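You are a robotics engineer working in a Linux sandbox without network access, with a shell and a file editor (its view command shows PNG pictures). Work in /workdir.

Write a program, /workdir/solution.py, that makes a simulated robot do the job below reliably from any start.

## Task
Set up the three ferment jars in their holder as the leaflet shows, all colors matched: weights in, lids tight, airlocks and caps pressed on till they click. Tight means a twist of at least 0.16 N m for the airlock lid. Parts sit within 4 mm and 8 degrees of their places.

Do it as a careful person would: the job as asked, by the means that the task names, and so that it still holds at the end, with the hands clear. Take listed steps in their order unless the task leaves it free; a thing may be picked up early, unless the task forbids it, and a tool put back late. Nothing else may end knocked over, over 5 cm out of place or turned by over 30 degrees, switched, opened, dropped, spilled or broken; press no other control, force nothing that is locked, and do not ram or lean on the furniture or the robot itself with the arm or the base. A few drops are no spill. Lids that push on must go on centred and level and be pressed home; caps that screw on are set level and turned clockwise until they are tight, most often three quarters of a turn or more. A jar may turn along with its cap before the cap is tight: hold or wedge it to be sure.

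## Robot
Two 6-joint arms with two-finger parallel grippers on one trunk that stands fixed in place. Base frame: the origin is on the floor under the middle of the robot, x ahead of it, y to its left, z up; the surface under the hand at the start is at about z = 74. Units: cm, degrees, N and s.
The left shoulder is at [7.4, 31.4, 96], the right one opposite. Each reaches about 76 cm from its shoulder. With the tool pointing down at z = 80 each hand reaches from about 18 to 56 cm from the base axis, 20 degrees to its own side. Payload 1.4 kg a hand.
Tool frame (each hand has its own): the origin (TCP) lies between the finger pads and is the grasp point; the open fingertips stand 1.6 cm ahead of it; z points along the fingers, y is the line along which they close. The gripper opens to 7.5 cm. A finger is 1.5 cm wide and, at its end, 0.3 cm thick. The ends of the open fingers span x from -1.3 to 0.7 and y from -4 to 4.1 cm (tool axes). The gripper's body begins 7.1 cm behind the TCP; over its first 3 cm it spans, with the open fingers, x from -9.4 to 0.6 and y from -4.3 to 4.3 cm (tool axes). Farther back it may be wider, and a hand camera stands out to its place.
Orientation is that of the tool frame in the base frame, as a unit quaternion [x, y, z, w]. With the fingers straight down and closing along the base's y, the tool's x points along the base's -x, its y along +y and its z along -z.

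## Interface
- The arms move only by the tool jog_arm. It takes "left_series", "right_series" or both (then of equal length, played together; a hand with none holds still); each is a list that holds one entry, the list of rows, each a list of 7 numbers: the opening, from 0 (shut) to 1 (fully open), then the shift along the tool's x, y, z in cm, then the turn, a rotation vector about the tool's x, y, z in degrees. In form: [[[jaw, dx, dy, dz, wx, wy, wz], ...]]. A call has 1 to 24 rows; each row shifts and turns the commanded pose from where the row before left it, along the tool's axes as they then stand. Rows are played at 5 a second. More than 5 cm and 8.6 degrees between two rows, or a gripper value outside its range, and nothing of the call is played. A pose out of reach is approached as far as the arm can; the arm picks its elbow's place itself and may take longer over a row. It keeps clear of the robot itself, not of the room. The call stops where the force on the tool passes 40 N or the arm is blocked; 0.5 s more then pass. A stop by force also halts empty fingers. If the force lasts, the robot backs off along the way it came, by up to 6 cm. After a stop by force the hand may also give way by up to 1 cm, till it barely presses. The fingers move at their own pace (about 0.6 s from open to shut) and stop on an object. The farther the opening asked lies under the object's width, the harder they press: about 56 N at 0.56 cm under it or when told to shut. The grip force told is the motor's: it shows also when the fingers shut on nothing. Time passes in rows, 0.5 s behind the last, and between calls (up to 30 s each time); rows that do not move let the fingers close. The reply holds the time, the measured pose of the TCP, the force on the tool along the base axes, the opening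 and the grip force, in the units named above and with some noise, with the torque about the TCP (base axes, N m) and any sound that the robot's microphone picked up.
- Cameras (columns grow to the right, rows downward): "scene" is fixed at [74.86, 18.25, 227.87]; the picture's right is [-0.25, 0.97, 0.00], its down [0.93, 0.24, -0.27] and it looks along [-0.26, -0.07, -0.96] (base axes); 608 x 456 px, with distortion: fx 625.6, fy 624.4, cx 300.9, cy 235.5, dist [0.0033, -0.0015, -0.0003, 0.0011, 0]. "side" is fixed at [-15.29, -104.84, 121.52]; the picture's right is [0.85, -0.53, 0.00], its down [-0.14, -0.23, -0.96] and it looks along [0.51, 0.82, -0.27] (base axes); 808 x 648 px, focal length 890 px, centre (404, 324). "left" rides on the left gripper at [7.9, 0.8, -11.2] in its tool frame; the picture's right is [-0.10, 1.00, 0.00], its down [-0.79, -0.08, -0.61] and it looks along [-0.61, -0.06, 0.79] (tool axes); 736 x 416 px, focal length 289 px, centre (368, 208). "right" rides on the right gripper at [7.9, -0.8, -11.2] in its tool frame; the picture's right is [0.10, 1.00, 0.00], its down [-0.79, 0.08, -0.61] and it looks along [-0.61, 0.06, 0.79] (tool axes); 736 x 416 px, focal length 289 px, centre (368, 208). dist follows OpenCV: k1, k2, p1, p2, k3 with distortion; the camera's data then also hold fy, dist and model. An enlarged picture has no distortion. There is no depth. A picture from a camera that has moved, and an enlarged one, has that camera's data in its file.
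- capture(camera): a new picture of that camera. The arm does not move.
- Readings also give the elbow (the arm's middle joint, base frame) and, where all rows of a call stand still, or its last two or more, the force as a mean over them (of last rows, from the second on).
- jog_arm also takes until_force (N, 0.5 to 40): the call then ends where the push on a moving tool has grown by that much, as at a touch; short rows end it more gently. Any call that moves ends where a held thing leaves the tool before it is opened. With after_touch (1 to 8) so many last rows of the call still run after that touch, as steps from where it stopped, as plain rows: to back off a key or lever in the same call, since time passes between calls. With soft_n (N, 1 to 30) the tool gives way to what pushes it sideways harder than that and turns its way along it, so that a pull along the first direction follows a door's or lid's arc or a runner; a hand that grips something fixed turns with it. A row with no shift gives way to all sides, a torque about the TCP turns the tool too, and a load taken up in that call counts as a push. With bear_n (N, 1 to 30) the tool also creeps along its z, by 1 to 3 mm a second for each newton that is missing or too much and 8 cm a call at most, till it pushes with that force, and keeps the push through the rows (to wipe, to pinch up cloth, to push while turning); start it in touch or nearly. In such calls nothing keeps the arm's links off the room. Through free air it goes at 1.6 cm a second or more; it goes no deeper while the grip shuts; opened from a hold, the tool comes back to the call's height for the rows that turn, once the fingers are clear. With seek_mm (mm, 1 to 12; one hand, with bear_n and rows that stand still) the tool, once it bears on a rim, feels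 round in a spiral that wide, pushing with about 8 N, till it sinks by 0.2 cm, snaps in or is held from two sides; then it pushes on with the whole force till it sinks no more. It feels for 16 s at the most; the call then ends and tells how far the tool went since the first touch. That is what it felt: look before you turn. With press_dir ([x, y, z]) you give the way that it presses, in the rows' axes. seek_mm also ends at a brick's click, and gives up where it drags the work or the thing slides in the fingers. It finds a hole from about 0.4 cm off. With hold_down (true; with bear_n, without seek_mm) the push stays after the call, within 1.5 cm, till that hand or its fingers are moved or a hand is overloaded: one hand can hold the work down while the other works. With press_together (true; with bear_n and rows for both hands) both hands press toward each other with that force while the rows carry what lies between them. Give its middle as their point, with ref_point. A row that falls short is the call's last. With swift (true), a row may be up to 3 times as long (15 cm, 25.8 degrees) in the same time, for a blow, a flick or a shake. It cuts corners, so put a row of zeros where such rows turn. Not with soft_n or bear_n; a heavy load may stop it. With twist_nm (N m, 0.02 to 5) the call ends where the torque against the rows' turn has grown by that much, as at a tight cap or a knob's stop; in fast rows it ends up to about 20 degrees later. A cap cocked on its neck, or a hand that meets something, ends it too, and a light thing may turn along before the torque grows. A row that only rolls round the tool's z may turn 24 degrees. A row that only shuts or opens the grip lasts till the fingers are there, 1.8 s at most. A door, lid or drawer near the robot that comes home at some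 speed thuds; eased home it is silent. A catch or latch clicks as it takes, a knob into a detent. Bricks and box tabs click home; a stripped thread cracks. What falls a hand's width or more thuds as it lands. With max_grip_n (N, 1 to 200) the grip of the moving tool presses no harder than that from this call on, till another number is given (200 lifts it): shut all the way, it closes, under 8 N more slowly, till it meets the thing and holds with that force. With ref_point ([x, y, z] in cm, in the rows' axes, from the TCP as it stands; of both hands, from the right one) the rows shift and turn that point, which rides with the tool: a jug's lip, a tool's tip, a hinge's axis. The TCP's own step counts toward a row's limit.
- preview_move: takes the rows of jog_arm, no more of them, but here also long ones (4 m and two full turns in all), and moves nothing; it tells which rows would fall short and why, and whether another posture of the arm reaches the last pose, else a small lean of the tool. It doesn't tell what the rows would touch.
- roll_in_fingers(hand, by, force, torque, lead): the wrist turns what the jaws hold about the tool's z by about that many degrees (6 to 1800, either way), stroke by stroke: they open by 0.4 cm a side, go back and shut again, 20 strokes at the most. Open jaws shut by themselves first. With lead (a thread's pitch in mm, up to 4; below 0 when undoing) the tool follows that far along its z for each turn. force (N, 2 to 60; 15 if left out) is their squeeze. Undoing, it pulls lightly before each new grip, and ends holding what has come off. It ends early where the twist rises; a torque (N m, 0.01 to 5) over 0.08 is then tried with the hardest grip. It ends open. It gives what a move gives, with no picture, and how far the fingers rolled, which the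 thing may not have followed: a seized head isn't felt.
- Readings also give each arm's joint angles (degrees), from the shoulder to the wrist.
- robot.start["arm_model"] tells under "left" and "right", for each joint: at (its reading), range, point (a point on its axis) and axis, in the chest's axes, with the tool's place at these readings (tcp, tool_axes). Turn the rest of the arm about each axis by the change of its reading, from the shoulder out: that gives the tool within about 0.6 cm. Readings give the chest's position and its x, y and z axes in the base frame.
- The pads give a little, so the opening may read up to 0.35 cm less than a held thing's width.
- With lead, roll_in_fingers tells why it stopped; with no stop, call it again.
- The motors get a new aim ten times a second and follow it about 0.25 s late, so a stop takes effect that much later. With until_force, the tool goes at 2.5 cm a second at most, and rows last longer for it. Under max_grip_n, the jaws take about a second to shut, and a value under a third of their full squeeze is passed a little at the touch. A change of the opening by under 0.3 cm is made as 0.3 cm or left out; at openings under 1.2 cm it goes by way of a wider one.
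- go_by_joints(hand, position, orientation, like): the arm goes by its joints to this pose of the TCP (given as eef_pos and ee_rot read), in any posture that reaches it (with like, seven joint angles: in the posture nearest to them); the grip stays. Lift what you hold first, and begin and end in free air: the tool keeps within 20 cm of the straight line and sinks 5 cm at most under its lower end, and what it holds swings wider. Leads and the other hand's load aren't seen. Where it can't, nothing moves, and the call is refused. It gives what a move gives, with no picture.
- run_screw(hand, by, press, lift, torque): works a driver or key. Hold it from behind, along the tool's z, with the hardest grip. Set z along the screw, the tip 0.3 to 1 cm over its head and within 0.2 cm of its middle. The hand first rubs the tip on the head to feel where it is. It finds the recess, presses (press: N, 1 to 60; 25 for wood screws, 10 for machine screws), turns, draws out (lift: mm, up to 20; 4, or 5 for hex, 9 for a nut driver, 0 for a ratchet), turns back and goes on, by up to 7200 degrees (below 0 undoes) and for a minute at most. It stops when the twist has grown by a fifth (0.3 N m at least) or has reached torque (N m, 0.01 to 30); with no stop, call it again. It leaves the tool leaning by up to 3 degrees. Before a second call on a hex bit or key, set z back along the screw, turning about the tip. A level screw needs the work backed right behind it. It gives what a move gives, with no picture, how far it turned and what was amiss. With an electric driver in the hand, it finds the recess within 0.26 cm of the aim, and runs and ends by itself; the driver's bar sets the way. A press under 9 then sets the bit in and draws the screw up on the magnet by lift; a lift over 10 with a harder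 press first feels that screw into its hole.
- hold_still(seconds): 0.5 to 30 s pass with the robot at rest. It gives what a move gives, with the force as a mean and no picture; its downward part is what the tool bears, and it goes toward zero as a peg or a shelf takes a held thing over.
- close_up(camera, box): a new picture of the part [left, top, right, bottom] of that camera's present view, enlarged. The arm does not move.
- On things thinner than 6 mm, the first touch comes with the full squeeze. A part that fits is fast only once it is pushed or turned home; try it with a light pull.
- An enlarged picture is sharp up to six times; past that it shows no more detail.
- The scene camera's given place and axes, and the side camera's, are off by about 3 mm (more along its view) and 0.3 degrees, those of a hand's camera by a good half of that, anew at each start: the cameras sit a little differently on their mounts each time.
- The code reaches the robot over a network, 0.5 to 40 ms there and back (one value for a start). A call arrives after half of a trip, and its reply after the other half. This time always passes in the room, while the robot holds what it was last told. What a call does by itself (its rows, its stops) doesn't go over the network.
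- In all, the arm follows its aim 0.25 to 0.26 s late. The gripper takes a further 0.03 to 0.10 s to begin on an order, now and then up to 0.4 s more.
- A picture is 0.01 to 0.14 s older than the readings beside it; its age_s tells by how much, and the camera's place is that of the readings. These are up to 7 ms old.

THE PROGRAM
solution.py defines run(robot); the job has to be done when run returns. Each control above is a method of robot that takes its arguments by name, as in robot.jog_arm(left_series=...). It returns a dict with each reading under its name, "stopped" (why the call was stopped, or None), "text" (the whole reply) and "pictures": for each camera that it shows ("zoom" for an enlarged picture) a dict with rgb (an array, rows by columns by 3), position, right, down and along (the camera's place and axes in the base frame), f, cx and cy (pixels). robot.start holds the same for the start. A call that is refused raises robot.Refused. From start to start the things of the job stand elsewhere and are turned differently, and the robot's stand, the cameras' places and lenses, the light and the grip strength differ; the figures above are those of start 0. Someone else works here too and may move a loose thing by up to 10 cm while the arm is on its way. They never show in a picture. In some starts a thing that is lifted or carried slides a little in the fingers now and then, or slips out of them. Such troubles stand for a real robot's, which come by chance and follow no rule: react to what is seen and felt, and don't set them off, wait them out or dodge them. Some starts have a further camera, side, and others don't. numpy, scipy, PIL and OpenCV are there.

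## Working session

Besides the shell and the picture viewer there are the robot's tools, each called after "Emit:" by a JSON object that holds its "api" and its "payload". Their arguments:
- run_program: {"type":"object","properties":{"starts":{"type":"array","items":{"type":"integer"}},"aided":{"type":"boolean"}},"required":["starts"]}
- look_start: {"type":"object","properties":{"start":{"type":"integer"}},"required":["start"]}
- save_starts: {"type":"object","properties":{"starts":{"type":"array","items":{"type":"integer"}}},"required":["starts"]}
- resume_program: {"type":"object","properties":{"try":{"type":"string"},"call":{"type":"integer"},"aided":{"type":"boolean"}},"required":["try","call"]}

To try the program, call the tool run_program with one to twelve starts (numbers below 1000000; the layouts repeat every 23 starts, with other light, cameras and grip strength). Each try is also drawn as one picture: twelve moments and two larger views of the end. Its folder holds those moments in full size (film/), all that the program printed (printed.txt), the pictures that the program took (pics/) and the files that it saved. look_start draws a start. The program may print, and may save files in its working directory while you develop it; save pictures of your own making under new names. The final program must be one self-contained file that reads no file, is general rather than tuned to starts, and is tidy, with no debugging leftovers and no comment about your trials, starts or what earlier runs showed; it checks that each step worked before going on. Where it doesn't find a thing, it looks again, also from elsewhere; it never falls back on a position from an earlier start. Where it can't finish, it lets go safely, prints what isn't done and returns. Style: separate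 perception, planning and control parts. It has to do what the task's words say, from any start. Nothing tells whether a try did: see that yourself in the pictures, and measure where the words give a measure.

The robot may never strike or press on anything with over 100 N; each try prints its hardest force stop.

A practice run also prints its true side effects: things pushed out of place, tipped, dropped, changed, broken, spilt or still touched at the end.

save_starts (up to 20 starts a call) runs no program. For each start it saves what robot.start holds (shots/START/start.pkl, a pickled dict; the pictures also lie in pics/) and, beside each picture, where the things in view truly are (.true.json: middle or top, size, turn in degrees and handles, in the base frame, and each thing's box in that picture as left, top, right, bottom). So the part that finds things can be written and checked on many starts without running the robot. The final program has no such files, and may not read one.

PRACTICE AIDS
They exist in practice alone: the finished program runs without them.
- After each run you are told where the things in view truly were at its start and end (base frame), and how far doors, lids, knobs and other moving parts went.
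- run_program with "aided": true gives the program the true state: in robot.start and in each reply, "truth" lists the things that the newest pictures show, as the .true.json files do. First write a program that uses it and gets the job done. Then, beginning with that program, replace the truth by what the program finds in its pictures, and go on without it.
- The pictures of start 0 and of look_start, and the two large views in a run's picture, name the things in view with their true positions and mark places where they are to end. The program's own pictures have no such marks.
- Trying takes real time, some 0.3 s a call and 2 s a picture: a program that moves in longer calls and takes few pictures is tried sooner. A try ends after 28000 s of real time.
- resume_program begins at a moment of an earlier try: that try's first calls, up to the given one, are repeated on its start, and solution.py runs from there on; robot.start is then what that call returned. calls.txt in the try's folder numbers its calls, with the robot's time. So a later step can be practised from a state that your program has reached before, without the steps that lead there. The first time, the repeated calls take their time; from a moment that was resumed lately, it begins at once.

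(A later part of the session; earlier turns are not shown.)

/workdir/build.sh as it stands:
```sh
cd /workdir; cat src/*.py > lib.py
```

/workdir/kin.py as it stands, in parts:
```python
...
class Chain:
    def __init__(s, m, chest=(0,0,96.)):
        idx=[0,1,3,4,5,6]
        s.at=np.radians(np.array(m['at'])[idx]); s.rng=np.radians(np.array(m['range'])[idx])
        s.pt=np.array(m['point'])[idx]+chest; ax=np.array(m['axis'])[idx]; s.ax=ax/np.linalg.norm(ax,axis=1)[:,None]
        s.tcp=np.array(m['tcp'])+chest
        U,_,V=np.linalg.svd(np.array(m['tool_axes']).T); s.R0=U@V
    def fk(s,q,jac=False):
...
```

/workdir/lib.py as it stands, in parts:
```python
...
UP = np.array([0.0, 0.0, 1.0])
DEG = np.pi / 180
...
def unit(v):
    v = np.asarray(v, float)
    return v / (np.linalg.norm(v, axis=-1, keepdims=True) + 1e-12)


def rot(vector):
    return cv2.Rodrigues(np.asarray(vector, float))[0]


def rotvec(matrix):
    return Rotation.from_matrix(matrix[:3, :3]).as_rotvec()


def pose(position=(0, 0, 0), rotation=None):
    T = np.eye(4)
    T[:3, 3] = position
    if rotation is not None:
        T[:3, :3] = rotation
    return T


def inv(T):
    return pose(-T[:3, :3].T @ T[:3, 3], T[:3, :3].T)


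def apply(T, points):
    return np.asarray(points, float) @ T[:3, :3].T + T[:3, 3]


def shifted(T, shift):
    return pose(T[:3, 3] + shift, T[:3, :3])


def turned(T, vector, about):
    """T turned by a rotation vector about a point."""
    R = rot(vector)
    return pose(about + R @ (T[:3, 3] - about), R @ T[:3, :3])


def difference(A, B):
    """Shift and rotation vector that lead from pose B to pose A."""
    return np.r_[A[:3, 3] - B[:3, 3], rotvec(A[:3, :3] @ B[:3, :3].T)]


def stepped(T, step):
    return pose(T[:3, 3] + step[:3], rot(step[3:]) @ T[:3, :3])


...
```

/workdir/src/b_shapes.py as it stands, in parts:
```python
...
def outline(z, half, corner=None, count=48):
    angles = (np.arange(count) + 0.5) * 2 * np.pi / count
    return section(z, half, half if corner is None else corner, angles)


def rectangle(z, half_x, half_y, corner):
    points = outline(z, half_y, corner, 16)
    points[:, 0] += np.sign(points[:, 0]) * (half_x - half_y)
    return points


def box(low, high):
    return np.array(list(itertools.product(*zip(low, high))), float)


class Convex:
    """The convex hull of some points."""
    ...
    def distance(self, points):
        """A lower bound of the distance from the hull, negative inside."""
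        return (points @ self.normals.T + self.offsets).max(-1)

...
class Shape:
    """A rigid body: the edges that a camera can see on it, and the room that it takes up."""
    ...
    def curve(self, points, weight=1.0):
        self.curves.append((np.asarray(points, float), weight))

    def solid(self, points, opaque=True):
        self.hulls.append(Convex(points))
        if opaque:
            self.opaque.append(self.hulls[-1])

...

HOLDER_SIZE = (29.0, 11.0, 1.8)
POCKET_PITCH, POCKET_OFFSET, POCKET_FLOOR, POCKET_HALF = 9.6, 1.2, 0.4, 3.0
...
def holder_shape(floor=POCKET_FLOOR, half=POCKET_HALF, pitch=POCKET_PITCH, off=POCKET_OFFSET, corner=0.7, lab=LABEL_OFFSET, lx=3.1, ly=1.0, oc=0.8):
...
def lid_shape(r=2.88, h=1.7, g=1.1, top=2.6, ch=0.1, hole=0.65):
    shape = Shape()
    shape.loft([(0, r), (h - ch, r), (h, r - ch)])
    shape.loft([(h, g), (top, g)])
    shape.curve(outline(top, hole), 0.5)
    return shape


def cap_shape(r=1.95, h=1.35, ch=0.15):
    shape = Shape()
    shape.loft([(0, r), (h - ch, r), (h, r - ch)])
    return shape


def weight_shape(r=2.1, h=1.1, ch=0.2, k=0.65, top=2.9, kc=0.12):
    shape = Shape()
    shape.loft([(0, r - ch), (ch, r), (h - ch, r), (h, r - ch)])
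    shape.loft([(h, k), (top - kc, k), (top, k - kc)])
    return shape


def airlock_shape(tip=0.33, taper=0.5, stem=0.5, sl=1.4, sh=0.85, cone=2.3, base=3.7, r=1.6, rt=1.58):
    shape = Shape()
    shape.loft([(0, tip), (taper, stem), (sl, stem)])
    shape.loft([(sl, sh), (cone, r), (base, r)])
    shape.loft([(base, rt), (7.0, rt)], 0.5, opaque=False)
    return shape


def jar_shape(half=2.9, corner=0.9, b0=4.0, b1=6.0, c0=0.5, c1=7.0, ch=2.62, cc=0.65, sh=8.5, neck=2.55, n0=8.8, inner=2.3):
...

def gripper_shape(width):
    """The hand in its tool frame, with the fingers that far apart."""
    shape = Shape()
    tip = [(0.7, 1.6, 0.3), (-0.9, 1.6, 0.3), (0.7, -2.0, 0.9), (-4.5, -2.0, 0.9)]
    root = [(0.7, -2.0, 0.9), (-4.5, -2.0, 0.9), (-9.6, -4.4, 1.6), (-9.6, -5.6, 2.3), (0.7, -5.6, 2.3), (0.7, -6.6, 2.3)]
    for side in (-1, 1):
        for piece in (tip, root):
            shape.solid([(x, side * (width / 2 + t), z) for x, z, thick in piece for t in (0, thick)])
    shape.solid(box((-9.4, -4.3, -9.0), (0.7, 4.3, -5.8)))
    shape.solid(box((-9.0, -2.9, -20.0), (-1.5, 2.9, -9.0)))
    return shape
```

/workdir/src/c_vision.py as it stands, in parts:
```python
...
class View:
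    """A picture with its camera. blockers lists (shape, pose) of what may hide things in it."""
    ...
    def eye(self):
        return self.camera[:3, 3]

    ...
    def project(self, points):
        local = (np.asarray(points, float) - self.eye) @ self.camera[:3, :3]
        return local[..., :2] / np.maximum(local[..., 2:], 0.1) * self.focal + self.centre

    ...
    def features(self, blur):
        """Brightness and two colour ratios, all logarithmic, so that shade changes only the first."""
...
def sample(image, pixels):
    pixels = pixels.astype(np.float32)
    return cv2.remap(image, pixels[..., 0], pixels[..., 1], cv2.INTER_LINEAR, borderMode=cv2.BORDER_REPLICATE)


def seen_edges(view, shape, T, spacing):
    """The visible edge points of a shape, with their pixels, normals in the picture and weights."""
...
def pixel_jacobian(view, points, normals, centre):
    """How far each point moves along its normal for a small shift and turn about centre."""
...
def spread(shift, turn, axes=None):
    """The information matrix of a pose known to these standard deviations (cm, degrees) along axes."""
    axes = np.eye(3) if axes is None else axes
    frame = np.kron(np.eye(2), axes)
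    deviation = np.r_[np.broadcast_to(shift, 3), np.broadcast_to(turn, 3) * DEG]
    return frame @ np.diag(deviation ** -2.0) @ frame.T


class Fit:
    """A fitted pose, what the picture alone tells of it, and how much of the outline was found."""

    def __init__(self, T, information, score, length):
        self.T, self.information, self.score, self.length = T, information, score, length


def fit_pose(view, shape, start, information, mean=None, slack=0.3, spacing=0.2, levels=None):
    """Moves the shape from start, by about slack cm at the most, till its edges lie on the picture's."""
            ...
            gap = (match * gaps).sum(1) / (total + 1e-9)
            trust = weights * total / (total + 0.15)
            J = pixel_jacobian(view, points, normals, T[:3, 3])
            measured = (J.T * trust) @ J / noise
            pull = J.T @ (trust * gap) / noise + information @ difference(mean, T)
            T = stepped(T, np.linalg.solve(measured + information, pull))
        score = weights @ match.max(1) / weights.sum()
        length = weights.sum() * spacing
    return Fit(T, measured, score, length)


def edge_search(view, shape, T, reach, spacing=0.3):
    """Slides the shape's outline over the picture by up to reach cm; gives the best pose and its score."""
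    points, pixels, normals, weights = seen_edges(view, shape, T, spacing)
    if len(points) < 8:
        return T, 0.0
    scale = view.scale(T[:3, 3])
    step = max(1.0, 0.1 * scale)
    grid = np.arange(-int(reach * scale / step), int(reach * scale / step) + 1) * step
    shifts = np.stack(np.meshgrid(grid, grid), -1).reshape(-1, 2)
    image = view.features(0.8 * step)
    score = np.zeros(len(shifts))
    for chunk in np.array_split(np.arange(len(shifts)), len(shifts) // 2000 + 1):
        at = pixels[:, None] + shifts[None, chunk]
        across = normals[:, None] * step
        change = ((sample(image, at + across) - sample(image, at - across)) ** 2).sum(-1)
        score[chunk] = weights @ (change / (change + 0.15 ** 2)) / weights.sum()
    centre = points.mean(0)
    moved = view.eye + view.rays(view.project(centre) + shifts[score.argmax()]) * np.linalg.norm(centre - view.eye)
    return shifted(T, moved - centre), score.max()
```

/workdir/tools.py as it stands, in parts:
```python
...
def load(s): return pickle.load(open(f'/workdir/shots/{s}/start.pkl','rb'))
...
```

View /workdir/tmp/a.png

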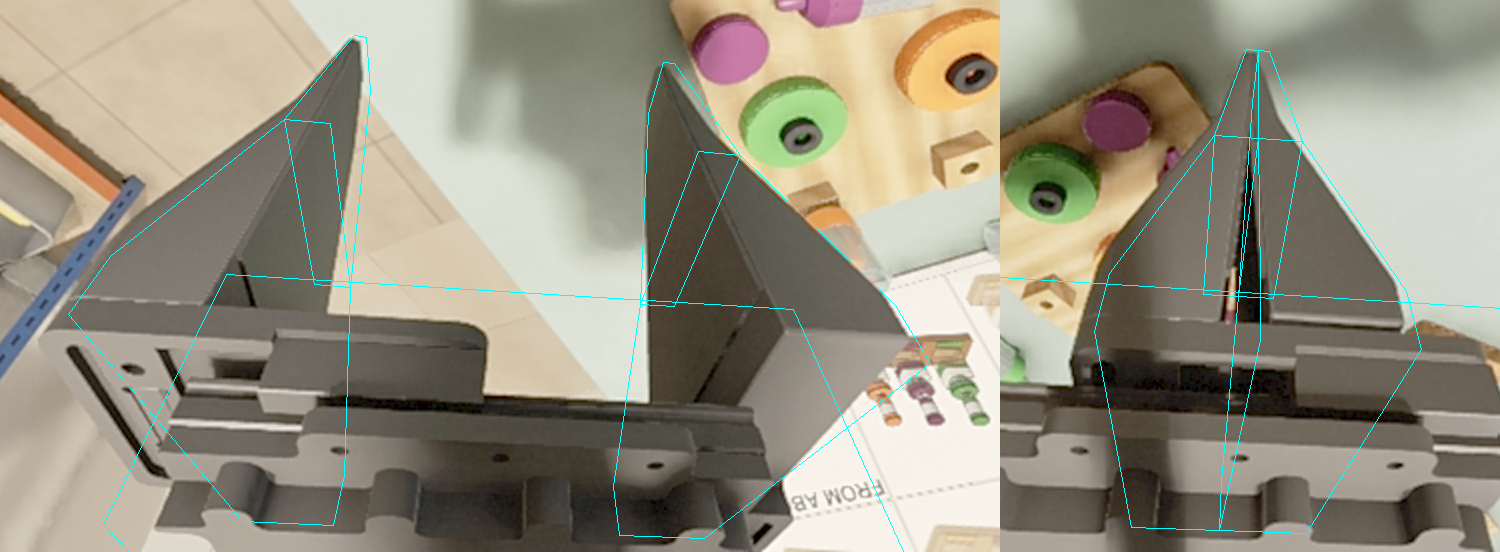

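View /workdir/tmp/b.png

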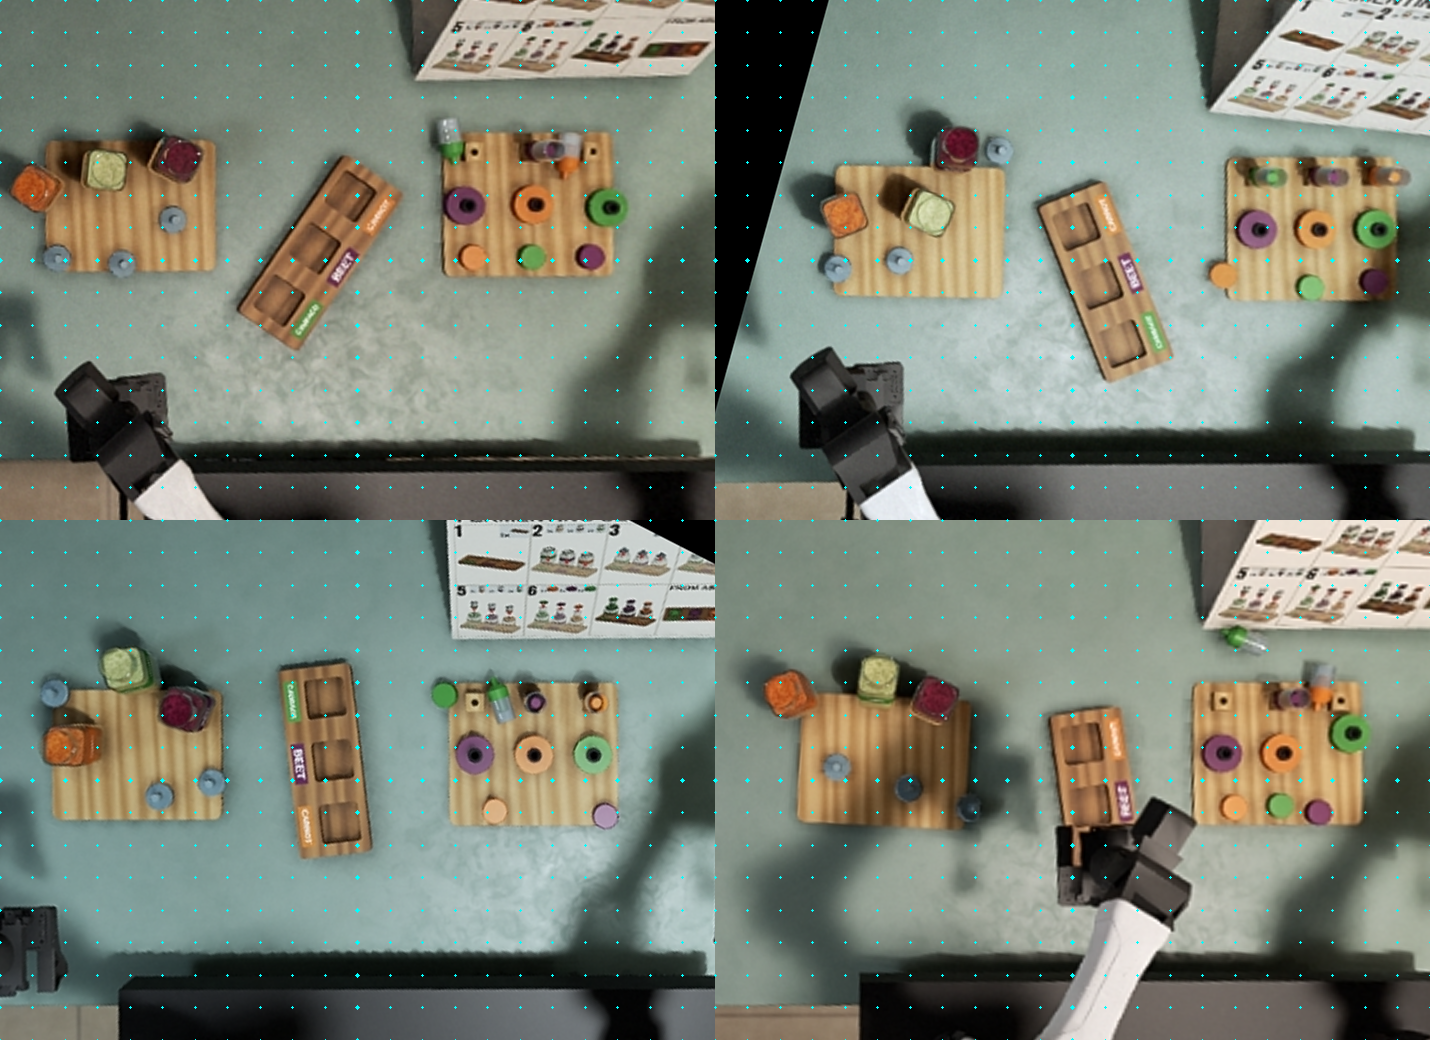

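```bash
cd /workdir
python3 - <<'EOF'
import re
s=open('/workdir/src/b_shapes.py').read()
s=s[:s.index('def gripper_shape')]
s+='''def tray_shape(half_x, half_y, stands=()):
    shape = Shape()
    shape.curve(rectangle(TRAY_HEIGHT, half_x, half_y, 1.0))
    shape.curve(rectangle(0, half_x, half_y, 1.0), 0.3)
    shape.solid(np.vstack([rectangle(z, half_x, half_y, 1.0) for z in (0, TRAY_HEIGHT)]))
    for x, y in stands:
        shape.curve(rectangle(2.4, 1.3, 1.3, 0.01) + (x, y, 0), 0.5)
        shape.curve(outline(2.4, 0.55) + (x, y, 0))
        shape.solid(box((x - 1.3, y - 1.3, TRAY_HEIGHT), (x + 1.3, y + 1.3, 2.4)))
    return shape


def leaflet_shape():
    """The leaflet on its easel. Its foot runs along y, and it leans back towards x."""
    shape = Shape()
    shape.solid([(x, y, z) for x, z in ((0, 0), (15, 26), (20, 0)) for y in (-21, 21)])
    return shape


def gripper_shape(width):
    """The hand in its tool frame, with the fingers that far apart."""
    shape = Shape()
    tip = [(0.7, 1.6, 0, 0.25), (-0.9, 1.6, 0, 0.25), (0.7, -2.0, 0.1, 0.9), (-4.5, -2.0, 0.1, 0.9)]
    root = tip[2:] + [(-9.6, -4.4, 0.2, 1.6), (-9.6, -5.6, 0.2, 2.3), (0.7, -5.6, 0.2, 2.4), (0.7, -7.1, 0.2, 2.4)]
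    for side in (-1, 1):
        for piece in (tip, root):
            shape.solid([(x, side * (width / 2 + y), z) for x, z, *faces in piece for y in faces])
    shape.solid(box((-9.4, -4.3, -9.5), (0.7, 4.3, -6.4)))
    shape.solid(box((-9.0, -2.9, -20.0), (-1.5, 2.9, -9.5)))
    return shape


def finger_outline(width, x0=0.7, z0=1.55, t0=0.17, t1=0.85, t2=2.25, z1=-2.0, z2=-5.4, xi=-0.9, i0=0.0, i1=0.3, rail=-6.4):
    """The lines of the fingers that stand out against the background in the hand's own camera."""
    shape = Shape()
    for side in (-1, 1):
        outer = [(x0, t0, z0), (x0, t1, z1), (x0, t2, z2)]
        inner = [(x0, i0, z0), (xi, i0, z0), (-7.0, i1, -3.6)]
        for line in (outer, inner):
            points = [(x, side * (width / 2 + y), z) for x, y, z in line]
            shape.curve(points + points[-2:0:-1], 0.5)
    shape.curve([(x0, -3.0, rail), (x0, 0.0, rail)], 0.5)
    return shape


def surface_points(hull, spacing):
    """Points all over a convex hull, about spacing apart."""
    points = []
    for a, b, c in hull.points[ConvexHull(hull.points).simplices]:
        n = int(max(np.linalg.norm(b - a), np.linalg.norm(c - a), np.linalg.norm(c - b)) / spacing * 2) + 1
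        points += [a + (b - a) * i / n + (c - a) * j / n for i in range(n + 1) for j in range(n + 1 - i)]
    points = np.array(points)
    points = points[np.argsort(-np.linalg.norm(points - hull.centre, axis=1))]
    return points[np.unique(np.round(points / spacing), axis=0, return_index=True)[1]]
'''
s=s.replace("HOLDER_SIZE = (29.0","TABLE = 74.0\nTRAY_HEIGHT = 0.8\nHOLDER_SIZE = (29.0")
open('/workdir/src/b_shapes.py','w').write(s)
s=open('/workdir/src/c_vision.py').read()
s=s[:s.index('def edge_search')]
s+='''def transport(offset):
    """Takes a small shift and turn about one point to the same motion about a point offset from it."""
    A = np.eye(6)
    A[:3, 3:] = np.cross(np.eye(3), offset).T
    return A


def search_pose(view, shape, mean, information, spacing=0.2, tries=3):
    """Fits the shape from the most promising of many poses drawn from what is known of it."""
    points, pixels, normals, weights = seen_edges(view, shape, mean, 2 * spacing)
    if len(points) < 8:
        return Fit(mean, np.zeros((6, 6)), 0.0, 0.0)
    pick = np.linspace(0, len(points) - 1, min(len(points), 160)).astype(int)
    points, normals, weights = points[pick], normals[pick], weights[pick]
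    draws = np.random.default_rng(0).normal(size=(2500, 6)) @ np.linalg.cholesky(np.linalg.inv(information)).T
    draws = np.vstack([np.zeros(6), 1.3 * draws])
    scale = view.scale(mean[:3, 3])
    scatter = np.sqrt(np.mean((pixel_jacobian(view, points, normals, mean[:3, 3]) @ draws[:200].T) ** 2))
    step = float(np.clip(scatter / 7, max(1.0, 0.05 * scale), max(1.5, 0.3 * scale)))
    turns = Rotation.from_rotvec(draws[:, 3:]).as_matrix()
    at = view.project((points - mean[:3, 3]) @ turns.transpose(0, 2, 1) + (mean[:3, 3] + draws[:, :3])[:, None])
    image = view.features(0.8 * step)
    change = ((sample(image, at + normals * step) - sample(image, at - normals * step)) ** 2).sum(-1)
    promise = change / (change + 0.15 ** 2) @ weights
    starts = []
    for i in np.argsort(-promise)[:60]:
        if len(starts) < tries and all(np.abs(((at[i] - at[j]) * normals).sum(1)).mean() > 1.5 * step for j in starts):
            starts.append(i)
    fits = [fit_pose(view, shape, stepped(mean, draws[i]), information, mean, 1.5 * step / scale, spacing)
            for i in starts]
    return max(fits, key=lambda fit: fit.score - 0.004 * fit.surprise)
'''
s=s.replace('''    def __init__(self, T, information, score, length):
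        self.T, self.information, self.score, self.length = T, information, score, length
''','''    def __init__(self, T, information, score, length, surprise=0.0):
        self.T, self.information, self.score, self.length, self.surprise = T, information, score, length, surprise
''').replace("    return Fit(T, measured, score, length)\n","    off = difference(T, mean)\n    return Fit(T, measured, score, length, off @ information @ off)\n")
open('/workdir/src/c_vision.py','w').write(s)
EOF
cat > src/e_model.py <<'EOF'


# ======================================================================================
# Perception: what is known of the table and of where the hands and cameras truly are
# ======================================================================================

COLOURS = ('green', 'purple', 'orange')
SHAPES = {
    'holder': holder_shape(), 'jar tray': tray_shape(10, 13),
    'parts tray': tray_shape(11, 13, [(8, -9), (8, 0), (8, 9)]), 'leaflet': leaflet_shape(),
    'jar': jar_shape(), 'weight': weight_shape(), 'lid': lid_shape(), 'airlock': airlock_shape(), 'cap': cap_shape(),
}


class Thing:
    """A thing on the table. Its pose is kept relative to its base: a hand, another thing or nothing."""

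    def __init__(self, kind, colour=None, T=None):
        self.kind, self.colour, self.shape = kind, colour, SHAPES[kind]
        self.base, self.local = None, T

    def __str__(self):
        return f'{self.colour} {self.kind}' if self.colour else self.kind

    @property
    def T(self):
        return self.local if self.base is None or self.local is None else self.base.T @ self.local

    @T.setter
    def T(self, T):
        self.local = T if self.base is None else inv(self.base.T) @ T

    def attach(self, base):
        T, self.base = self.T, base
        self.T = T


class Calibration:
    """A Kalman filter over the errors of the cameras' poses and the places of the large flat things.

    An arm's errors are offsets of its six joints, of its base and of its tool.
    """

    ARM = np.r_[[1.3 * DEG] * 6, [0.8] * 3, [0.4 * DEG] * 3, [0.2] * 3, [0.4 * DEG] * 3]
    SCENE = np.r_[0.4, 0.4, 0.8, [0.35 * DEG] * 3]
    PLANAR = [0, 1, 5]

    def __init__(self, landmarks):
        deviations = {'left': self.ARM, 'right': self.ARM, 'scene': self.SCENE}
        deviations.update({thing: np.array([1.0, 1.0, 3 * DEG]) for thing in landmarks})
        ends = np.cumsum([len(d) for d in deviations.values()])
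        self.index = {key: np.arange(end - len(d), end) for (key, d), end in zip(deviations.items(), ends)}
        self.covariance = np.diag(np.concatenate(list(deviations.values())) ** 2)
        self.errors = {key: np.zeros(len(deviations[key])) for key in ('left', 'right', 'scene')}

    def loosen(self, thing, shift, turn):
        """Allows for the thing having moved by about that much (cm, degrees)."""
        i = self.index[thing]
        self.covariance[i, i] += np.array([shift, shift, turn * DEG]) ** 2

    def _model(self, camera, thing):
        lever = transport(thing.T[:3, 3] - camera.T[:3, 3])
        H = np.zeros((6, len(self.covariance)))
        H[:, self.index[camera.name]] = -lever @ camera.sensitivity()
        if thing in self.index:
            H[self.PLANAR, self.index[thing]] = 1
        return H, lever @ np.linalg.inv(spread(0.08, 0.2)) @ lever.T

    def expectation(self, camera, thing):
        """The covariance of the pose at which this camera will see the thing."""
        H, noise = self._model(camera, thing)
        return H @ self.covariance @ H.T + noise

    def update(self, camera, thing, fit):
        H, noise = self._model(camera, thing)
        prior = H @ self.covariance @ H.T + noise
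        gain = self.covariance @ H.T @ np.linalg.inv(prior)
        step = gain @ difference(fit.T, thing.T)
        self.covariance -= gain @ (prior - np.linalg.inv(np.linalg.inv(prior) + fit.information)) @ gain.T
        for key, i in self.index.items():
            if key in self.errors:
                self.errors[key] += step[i]
            else:
                key.T = stepped(key.T, np.eye(6)[:, self.PLANAR] @ step[i])
EOF
cat > src/f_plan.py <<'EOF'


# ======================================================================================
# Planning: kinematics, clearance and routes
# ======================================================================================

class Chain:
    """The kinematics of one arm as its readings have it. Joint angles may come in batches."""

    def __init__(self, model, chest):
        real = [i for i, (low, high) in enumerate(model['range']) if high > low]
        self.real = real
        self.limits = np.radians(model['range'])[real]
        self.points = np.array(model['point'])[real] + chest
        self.axes = unit(np.array(model['axis'])[real])
        u, _, vt = np.linalg.svd(np.array(model['tool_axes']).T)
        self.tool = pose(np.array(model['tcp']) + chest, u @ vt)
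        self.tool, self.points, axes = self.frames(-np.radians(model['at'])[real])
        self.axes, self.tool[:3, :3] = np.round(axes), np.round(self.tool[:3, :3])
        self.wrist = np.array([self.points[5, 0], self.points[0, 1], self.points[5, 2]])
        self.points[4:] = self.wrist

    def frames(self, q):
        """The tool's pose, and a point and the axis of each joint."""
        q = np.asarray(q, float)
        T = np.broadcast_to(np.eye(4), q.shape[:-1] + (4, 4))
        points, axes = [], []
        for i, (point, axis) in enumerate(zip(self.points, self.axes)):
            points.append(T[..., :3, :3] @ point + T[..., :3, 3])
            axes.append(T[..., :3, :3] @ axis)
            K, angle = np.cross(np.eye(3), axis), q[..., i, None, None]
            turn = np.zeros_like(T) + np.eye(4)
            turn[..., :3, :3] += np.sin(angle) * K + (1 - np.cos(angle)) * K @ K
            turn[..., :3, 3] = point - turn[..., :3, :3] @ point
            T = T @ turn
        return T @ self.tool, np.stack(points, -2), np.stack(axes, -2)

    def forward(self, q):
        return self.frames(q)[0]

    def jacobian(self, q, point=None):
        T, points, axes = self.frames(q)
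        return np.c_[np.cross(axes, (T[:3, 3] if point is None else point) - points), axes].T

    def inverse(self, T):
        """The joint angles with the elbow up; not-a-number where the arm is too short."""
        base, shoulder, elbow, forearm = self.points[:4]
        wrist = T[..., :3, :3] @ apply(inv(self.tool), self.wrist) + T[..., :3, 3] - base
        bearing = np.arctan2(wrist[..., 1], wrist[..., 0])
        z = T[..., :3, 2]
        ahead = z[..., 0] * np.cos(bearing) + z[..., 1] * np.sin(bearing)
        aside = z[..., 1] * np.cos(bearing) - z[..., 0] * np.sin(bearing)
        pitch = np.arctan2(ahead, z[..., 2]) % (2 * np.pi)

        def flat(v):
            return v[2] + 1j * v[0]

        goal = (wrist[..., 2] + 1j * np.hypot(wrist[..., 0], wrist[..., 1]) - flat(shoulder - base)
                - flat(self.wrist - forearm) * np.exp(1j * pitch))
        upper, lower = flat(elbow - shoulder), flat(forearm - elbow)
        cosine = (np.abs(goal) ** 2 - abs(upper) ** 2 - abs(lower) ** 2) / (2 * abs(upper * lower))
        with np.errstate(invalid='ignore'):
            bend = np.arccos(cosine) - np.angle(lower / upper)
            lean = np.angle(goal / (upper + lower * np.exp(1j * bend)))
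        q = np.stack([bearing * self.axes[0, 2], lean, bend, pitch - lean - bend,
                      np.arccos(np.clip(aside * self.tool[1, 2], -1, 1)), 0 * bearing], -1)
        rest = np.swapaxes(self.forward(q)[..., :3, :3], -1, -2) @ T[..., :3, :3]
        q[..., 5] = np.arctan2(rest[..., 1, 0], rest[..., 0, 0]) * (self.axes[5] @ self.tool[:3, 2])
        return q

    def strain(self, q):
        """How awkward a posture is: 0 at ease, growing near the joints' ends and the arm's full stretch."""
        low = np.maximum(self.limits[:, 0], np.radians([-180, -180, 22, -180, 25, -180]))
        high = np.minimum(self.limits[:, 1], np.radians([180, 180, 165, 180, 155, 180]))
        room = np.minimum(q - low, high - q) / DEG
        comfort = np.array([20, 20, 45, 12, 35, 25])
        with np.errstate(invalid='ignore'):
            cost = (np.maximum(0, 1 - room / comfort) ** 2 * [1, 1, 3, 1, 1, 1]).sum(-1)
            return np.where((room > 1.5).all(-1), cost, np.inf)


def hand_rotation(yaw, tilt, lean=0.0):
    """Fingers down with the camera behind them; tilt swings them ahead, lean to their left (radians)."""
    return rot(UP * yaw) @ rot((lean, 0, 0)) @ rot((0, -tilt, 0)) @ np.diag([-1.0, 1, -1])


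class HandPoints:
    """Points all over the hand in its tool frame, to measure its clearance."""

    def __init__(self):
        hulls = gripper_shape(0).hulls
        finger = np.vstack([surface_points(hulls[2], 0.7), hulls[2].points, surface_points(hulls[3], 1.5)])
        self.fingers = np.vstack([finger, finger * (1, -1, 1)])
        self.sides = np.repeat([[0, 0.5, 0], [0, -0.5, 0]], len(finger), axis=0)
        camera = Convex(box((6.7, -2.1, -13.2), (9.7, 2.1, -10.2)))
        stick = Convex(box((-1.5, -1.2, -12.2), (6.7, 1.2, -11.2)))
        self.body = np.vstack([surface_points(hulls[4], 2.0), surface_points(hulls[5], 3.0),
                               surface_points(camera, 1.3), surface_points(stick, 2.0)])

    def at(self, width):
        return np.vstack([self.fingers + self.sides * width, self.body])


HAND_POINTS = HandPoints()
PLATFORM = Convex(box((-15, -45, 60), (15.5, 45, 89)))


def clearance(poses, points, things, table=True):
    """For each pose, the least distance from the points, carried at that pose, to the things."""
    world = points @ poses[:, :3, :3].transpose(0, 2, 1) + poses[:, None, :3, 3]
    least = np.minimum(3.0, world[..., 2].min(1) - TABLE if table else np.full(len(poses), 3.0))
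    low, high = world.min(1) - 3, world.max(1) + 3
    for hull, T in [(PLATFORM, np.eye(4))] + [(hull, thing.T) for thing in things for hull in thing.shape.hulls]:
        corners = apply(T, hull.points)
        first, last = corners.min(0), corners.max(0)
        near = np.flatnonzero(((low < last) & (high > first)).all(1))
        rows, columns = np.nonzero(((world[near] > first - 3) & (world[near] < last + 3)).all(2))
        if len(rows):
            np.minimum.at(least, near[rows], hull.distance(apply(inv(T), world[near[rows], columns])))
    return least


def straight(A, B, step=1.0, turn=5 * DEG):
    """Poses from A (left out) to B along a straight line."""
    d = difference(B, A)
    count = int(max(np.linalg.norm(d[:3]) / step, np.linalg.norm(d[3:]) / turn) - 1e-6) + 1
    return np.array([stepped(A, d * k / count) for k in range(1, count + 1)])


def plan_route(arm, goal, points, things):
    """Joint angles that lead up, across and down to the goal, as low as is clear of the things."""
    start, end = arm.T, arm.joints_for(goal)
    if not np.isfinite(arm.chain.strain(end)):
        return None
    count = int(max(np.abs(end - arm.q).max() / (5 * DEG), np.linalg.norm(goal[:3, 3] - start[:3, 3]) / 1.5)) + 2
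    across = arm.pose_at(np.linspace(arm.q, end, count))
    allowed = clearance(np.array([start, goal]), points, things)
    best = (-np.inf, None)
    for height in np.r_[0, np.arange(min(start[2, 3], goal[2, 3]) + 1.5, 108, 1.5)]:
        raised = across.copy()
        raised[:, 2, 3] = np.maximum(raised[:, 2, 3], height)
        path = np.concatenate([straight(start, raised[0], 1.5), raised[1:], straight(raised[-1], goal, 1.5)])
        for _ in range(16):
            short = ~np.isfinite(arm.chain.strain(arm.joints_for(path)))
            path[short, :3, 3] -= 0.7 * unit((path[short, :3, 3] - arm.chain.points[0]) * (1, 1, 0))
        if short[1:].any():
            continue
        away = np.linalg.norm(path[:, None, :3, 3] - [start[:3, 3], goal[:3, 3]], axis=2)
        needed = np.minimum(1.6, (allowed - 0.25 + 0.15 * np.maximum(away - 4, 0)).min(1))
        spare = (clearance(path, points, things) - needed).min()
        best = max(best, (spare, arm.joints_for(path[int(short[0]):])), key=lambda pair: pair[0])
        if spare >= 0:
            break
    return best[1] if best[0] > -0.8 else None
EOF
cat > src/g_control.py <<'EOF'


# ======================================================================================
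# Control: one arm, with soft joints that stick
# ======================================================================================

class Trouble(Exception):
    """A step did not go as meant."""


class Arm:
    """Drives an arm through the angles that its joints aim at, and tells where its hand truly is."""

    STIFFNESS = np.array([7500, 7000, 7000, 1300, 1300, 1300.0])        # N cm per radian
    FRICTION = np.radians([0.18, 0.62, 0.22, 0.38, 0.42, 0.33])         # how far a joint trails its aim
    SCATTER = np.radians([0.09, 0.12, 0.1, 0.13, 0.13, 0.13])           # how well it makes a small step
    OPEN = 7.5

    def __init__(self, robot, name, calibration):
        self.robot, self.name, self.errors = robot, name, calibration.errors[name]
        self.chain = Chain(robot.start['arm_model'][name], np.array(robot.start['chest position']))
        self.read(robot.start)
        self.aim = self.q.copy()
        self.lead = np.array([-self.FRICTION, self.FRICTION])
        self.opening = self.width
        self.load = 0.0
        self.sounds = []
        self.mount = inv(self.chain.forward(self.q)) @ View(robot.start['pictures'][name]).camera

    def read(self, reply):
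        def get(key):
            return np.array(reply[f'{self.name}_{key}'], float)

        q = np.radians(get('joint angles'))[self.chain.real]
        read = pose(get('eef_pos'), Rotation.from_quat(get('ee_rot')).as_matrix())
        weight = 1 / np.r_[[0.012] * 3, [0.05 * DEG] * 3]
        J = self.chain.jacobian(q) * weight[:, None]
        gap = difference(read, self.chain.forward(q)) * weight
        self.q = q + np.linalg.solve(J.T @ J + np.eye(6) / (0.04 * DEG) ** 2, J.T @ gap)
        self.width = float(get('width'))
        self.force = get('mean force' if f'{self.name}_mean force' in reply else 'ft_force')
        self.torque = get('ft_torque')
        self.reply = reply

    # ---- where the hand truly is

    def _corrections(self):
        e = self.errors
        return shifted(turned(np.eye(4), e[9:12], self.chain.points[0]), e[6:9]), pose(e[12:15], rot(e[15:]))

    def pose_at(self, q):
        base, tool = self._corrections()
        return base @ self.chain.forward(q + self.errors[:6]) @ tool

    def joints_for(self, T):
        base, tool = self._corrections()
        return self.chain.inverse(inv(base) @ T @ inv(tool)) - self.errors[:6]

    @property
    def T(self):
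        return self.pose_at(self.q)

    def sensitivity(self):
        """How the hand's true pose changes with each of the arm's errors."""
        T = self.T
        return np.c_[self.chain.jacobian(self.q), transport(T[:3, 3] - self.chain.points[0]),
                     np.kron(np.eye(2), T[:3, :3])]

    def strain(self, T):
        return self.chain.strain(self.joints_for(T))

    # ---- motion

    def give(self, force, point=None, torque=(0, 0, 0), q=None):
        """How far the joints must aim beyond their angles for the hand to exert this force and torque."""
        J = self.chain.jacobian(self.q if q is None else q, point)
        return J.T @ np.r_[force, np.multiply(torque, 100)] / self.STIFFNESS

    def play(self, aims, **options):
        """Sends these aims, one row each, and more where they lie far apart. Returns why it stopped, if so."""
        rows, before = [], self.chain.forward(self.aim)
        for aim in aims:
            d = difference(self.chain.forward(aim), before)
            count = int(max(np.linalg.norm(d[:3]) / 4.4, np.linalg.norm(d[3:]) / (7.8 * DEG))) + 1
            for after in self.chain.forward(np.linspace(self.aim, aim, count + 1)[1:]):
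                step = inv(before) @ after
                rows.append([float(np.clip(self.opening / self.OPEN, 0, 1)), *step[:3, 3].tolist(),
                             *(rotvec(step) / DEG).tolist()])
                before = after
            self.aim = np.array(aim)
        for first in range(0, len(rows), 24):
            self.read(self.robot.jog_arm(**{f'{self.name}_series': [rows[first:first + 24]]}, **options))
            if self.reply['stopped']:
                self.aim = self.q - self.give(self.force, torque=self.torque)
                return self.reply['stopped']
        return None

    def follow(self, path, press=0.0, free=True, **options):
        """Takes the joints through these angles, each led by as much as friction and load hold it back."""
        aims, before, sense = [], self.q, np.zeros(6, int)
        lead = self.aim - self.q - self.give(UP * self.load)
        lead = np.clip(lead, *self.lead)
        for k, q in enumerate(path):
            moves = np.abs(q - before) > 0.04 * DEG
            sense = np.where(moves, np.sign(q - before), sense).astype(int)
            lead = np.where(moves, self.lead[(sense > 0).astype(int), range(6)], lead)
            before = np.where(moves, q, before)
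            aims.append(q + lead + self.give(UP * (self.load - press * (k + 1) / len(path)), q=q))
        stopped = self.play(aims, **options)
        if stopped:
            raise Trouble(f'the {self.name} arm was stopped ({stopped})')
        if free:
            miss = np.clip(path[-1] - self.q, -self.FRICTION, self.FRICTION) * (sense != 0)
            self.lead += np.where([sense < 0, sense > 0], 0.6, 0.15) * miss
            middle = self.lead.mean(0)
            half = np.clip(self.lead[1] - middle, 0.6 * self.FRICTION, 1.7 * self.FRICTION)
            self.lead = np.array([middle - half, middle + half])

    def travel(self, path, step=3.5):
        """Follows a long path of joint angles at an even pace, with a gentle start and end."""
        path = np.vstack([self.q, path])
        poses = self.chain.forward(path)
        steps = np.array([difference(b, a) for a, b in zip(poses, poses[1:])])
        length = np.maximum(np.linalg.norm(steps[:, :3], axis=1) / step, np.linalg.norm(steps[:, 3:], axis=1) / (7 * DEG))
        along = np.r_[0, np.cumsum(length + 1e-6)]
        pace = np.r_[0.4, 0.8, np.ones(max(0, int(along[-1] - 1.3))), 0.7, 0.3]
        at = np.cumsum(pace) / pace.sum() * along[-1]
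        self.follow(np.array([np.interp(at, along, joint) for joint in path.T]).T)

    def line(self, goal, step=1.2, **options):
        """Moves the hand straight to a pose."""
        path = self.joints_for(straight(self.T, goal, step, 6 * DEG))
        if not np.isfinite(path).all():
            raise Trouble(f'the {self.name} arm cannot reach there')
        self.follow(path, **options)

    def settle(self, goal, point=None, across=0.05, height=0.2, turn=0.7, tries=6):
        """Nudges the fewest joints till a point that rides with the hand is within these bounds of its goal."""
        local = np.zeros(3) if point is None else apply(inv(self.T), point)
        weight = 1 / np.r_[across, across, height, [turn * DEG] * 3]
        for _ in range(tries):
            T = self.T
            gap = np.r_[apply(goal, local) - apply(T, local), difference(goal, T)[3:]] * weight
            if np.abs(gap).max() < 1:
                return True
            J = self.chain.jacobian(self.q, apply(T, local)) * weight[:, None]
            options = []
            for used in map(np.array, itertools.product((0, 1), repeat=6)):
                A = J * used
                step = np.linalg.solve(A.T @ A + np.eye(6) / (3 * DEG) ** 2, A.T @ gap)
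                cost = ((gap - A @ step) ** 2).sum() + 0.5 * ((A * self.SCATTER) ** 2).sum()
                options.append((cost if used.any() else np.inf, step))
            self.follow([self.q + min(options, key=lambda option: option[0])[1]])
        return False

    def set_opening(self, opening, force=None):
        """Moves the fingers while the arm stands still."""
        self.opening = opening
        self.play([self.aim] * 2, **({} if force is None else {'max_grip_n': force}))
EOF
sh build.sh; cat > exp_k.py <<'EOF'
from tools import *
from lib import *
import time
np.set_printoptions(precision=3,suppress=True,linewidth=170)
class R: pass
for s in (0,7,16):
  r=R(); r.start=load(s); cal=Calibration([])
  for side in('left','right'):
    a=Arm(r,side,cal); print(a.T[:3,3]-r.start[side+'_eef_pos'], (a.joints_for(a.T)-a.q)/DEG, a.mount[:3,3])
    q=np.radians(np.random.uniform([-40,0,30,-40,40,-110],[40,60,120,60,140,110],(500,6))); e=np.abs(a.chain.inverse(a.chain.forward(q))-q).max(1)/DEG; print(np.nanpercentile(e,[50,90,97]))
print(HAND_POINTS.at(3).shape)
t=time.time(); p=plan_route(a,pose([45,-20,80],hand_rotation(0,.3)),HAND_POINTS.at(7),[Thing('jar',None,pose([38,-30,74]))]); print(time.time()-t,a.pose_at(p)[:,:3,3][::3])
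EOF
python3 exp_k.py
```

```text
[ 0.001 -0.007  0.007] [ 0.  0. -0.  0.  0. -0.] [  7.779   0.807 -11.339]
[0. 0. 0.]
[-0.016 -0.003 -0.006] [-0.  0.  0. -0.  0. -0.] [  7.864  -0.745 -11.268]
[0. 0. 0.]
[ 0.015 -0.002  0.005] [-0.  0. -0.  0.  0. -0.] [  7.804   0.745 -11.31 ]
[0. 0. 0.]
[-0.004 -0.006 -0.001] [-0.  0.  0. -0.  0. -0.] [  7.836  -0.77  -11.238]
[0. 0. 0.]
[-0.003 -0.007  0.   ] [ 0.  0. -0.  0.  0.  0.] [  7.892   0.87  -11.311]
[0. 0. 0.]
[ 0.008 -0.011 -0.004] [-0. -0.  0. -0.  0. -0.] [  7.922  -0.73  -11.249]
[0. 0. 0.]
(471, 3)
0.4049510955810547 [[ 28.778 -42.571  99.426]
 [ 32.135 -41.087  97.017]
 [ 35.248 -39.051  94.535]
 [ 38.036 -36.513  91.998]
 [ 40.431 -33.532  89.425]
 [ 42.37  -30.177  89.   ]
 [ 43.808 -26.525  89.   ]
 [ 44.709 -22.657  89.   ]
 [ 45.    -20.     87.5  ]
 [ 45.    -20.     83.   ]]
```

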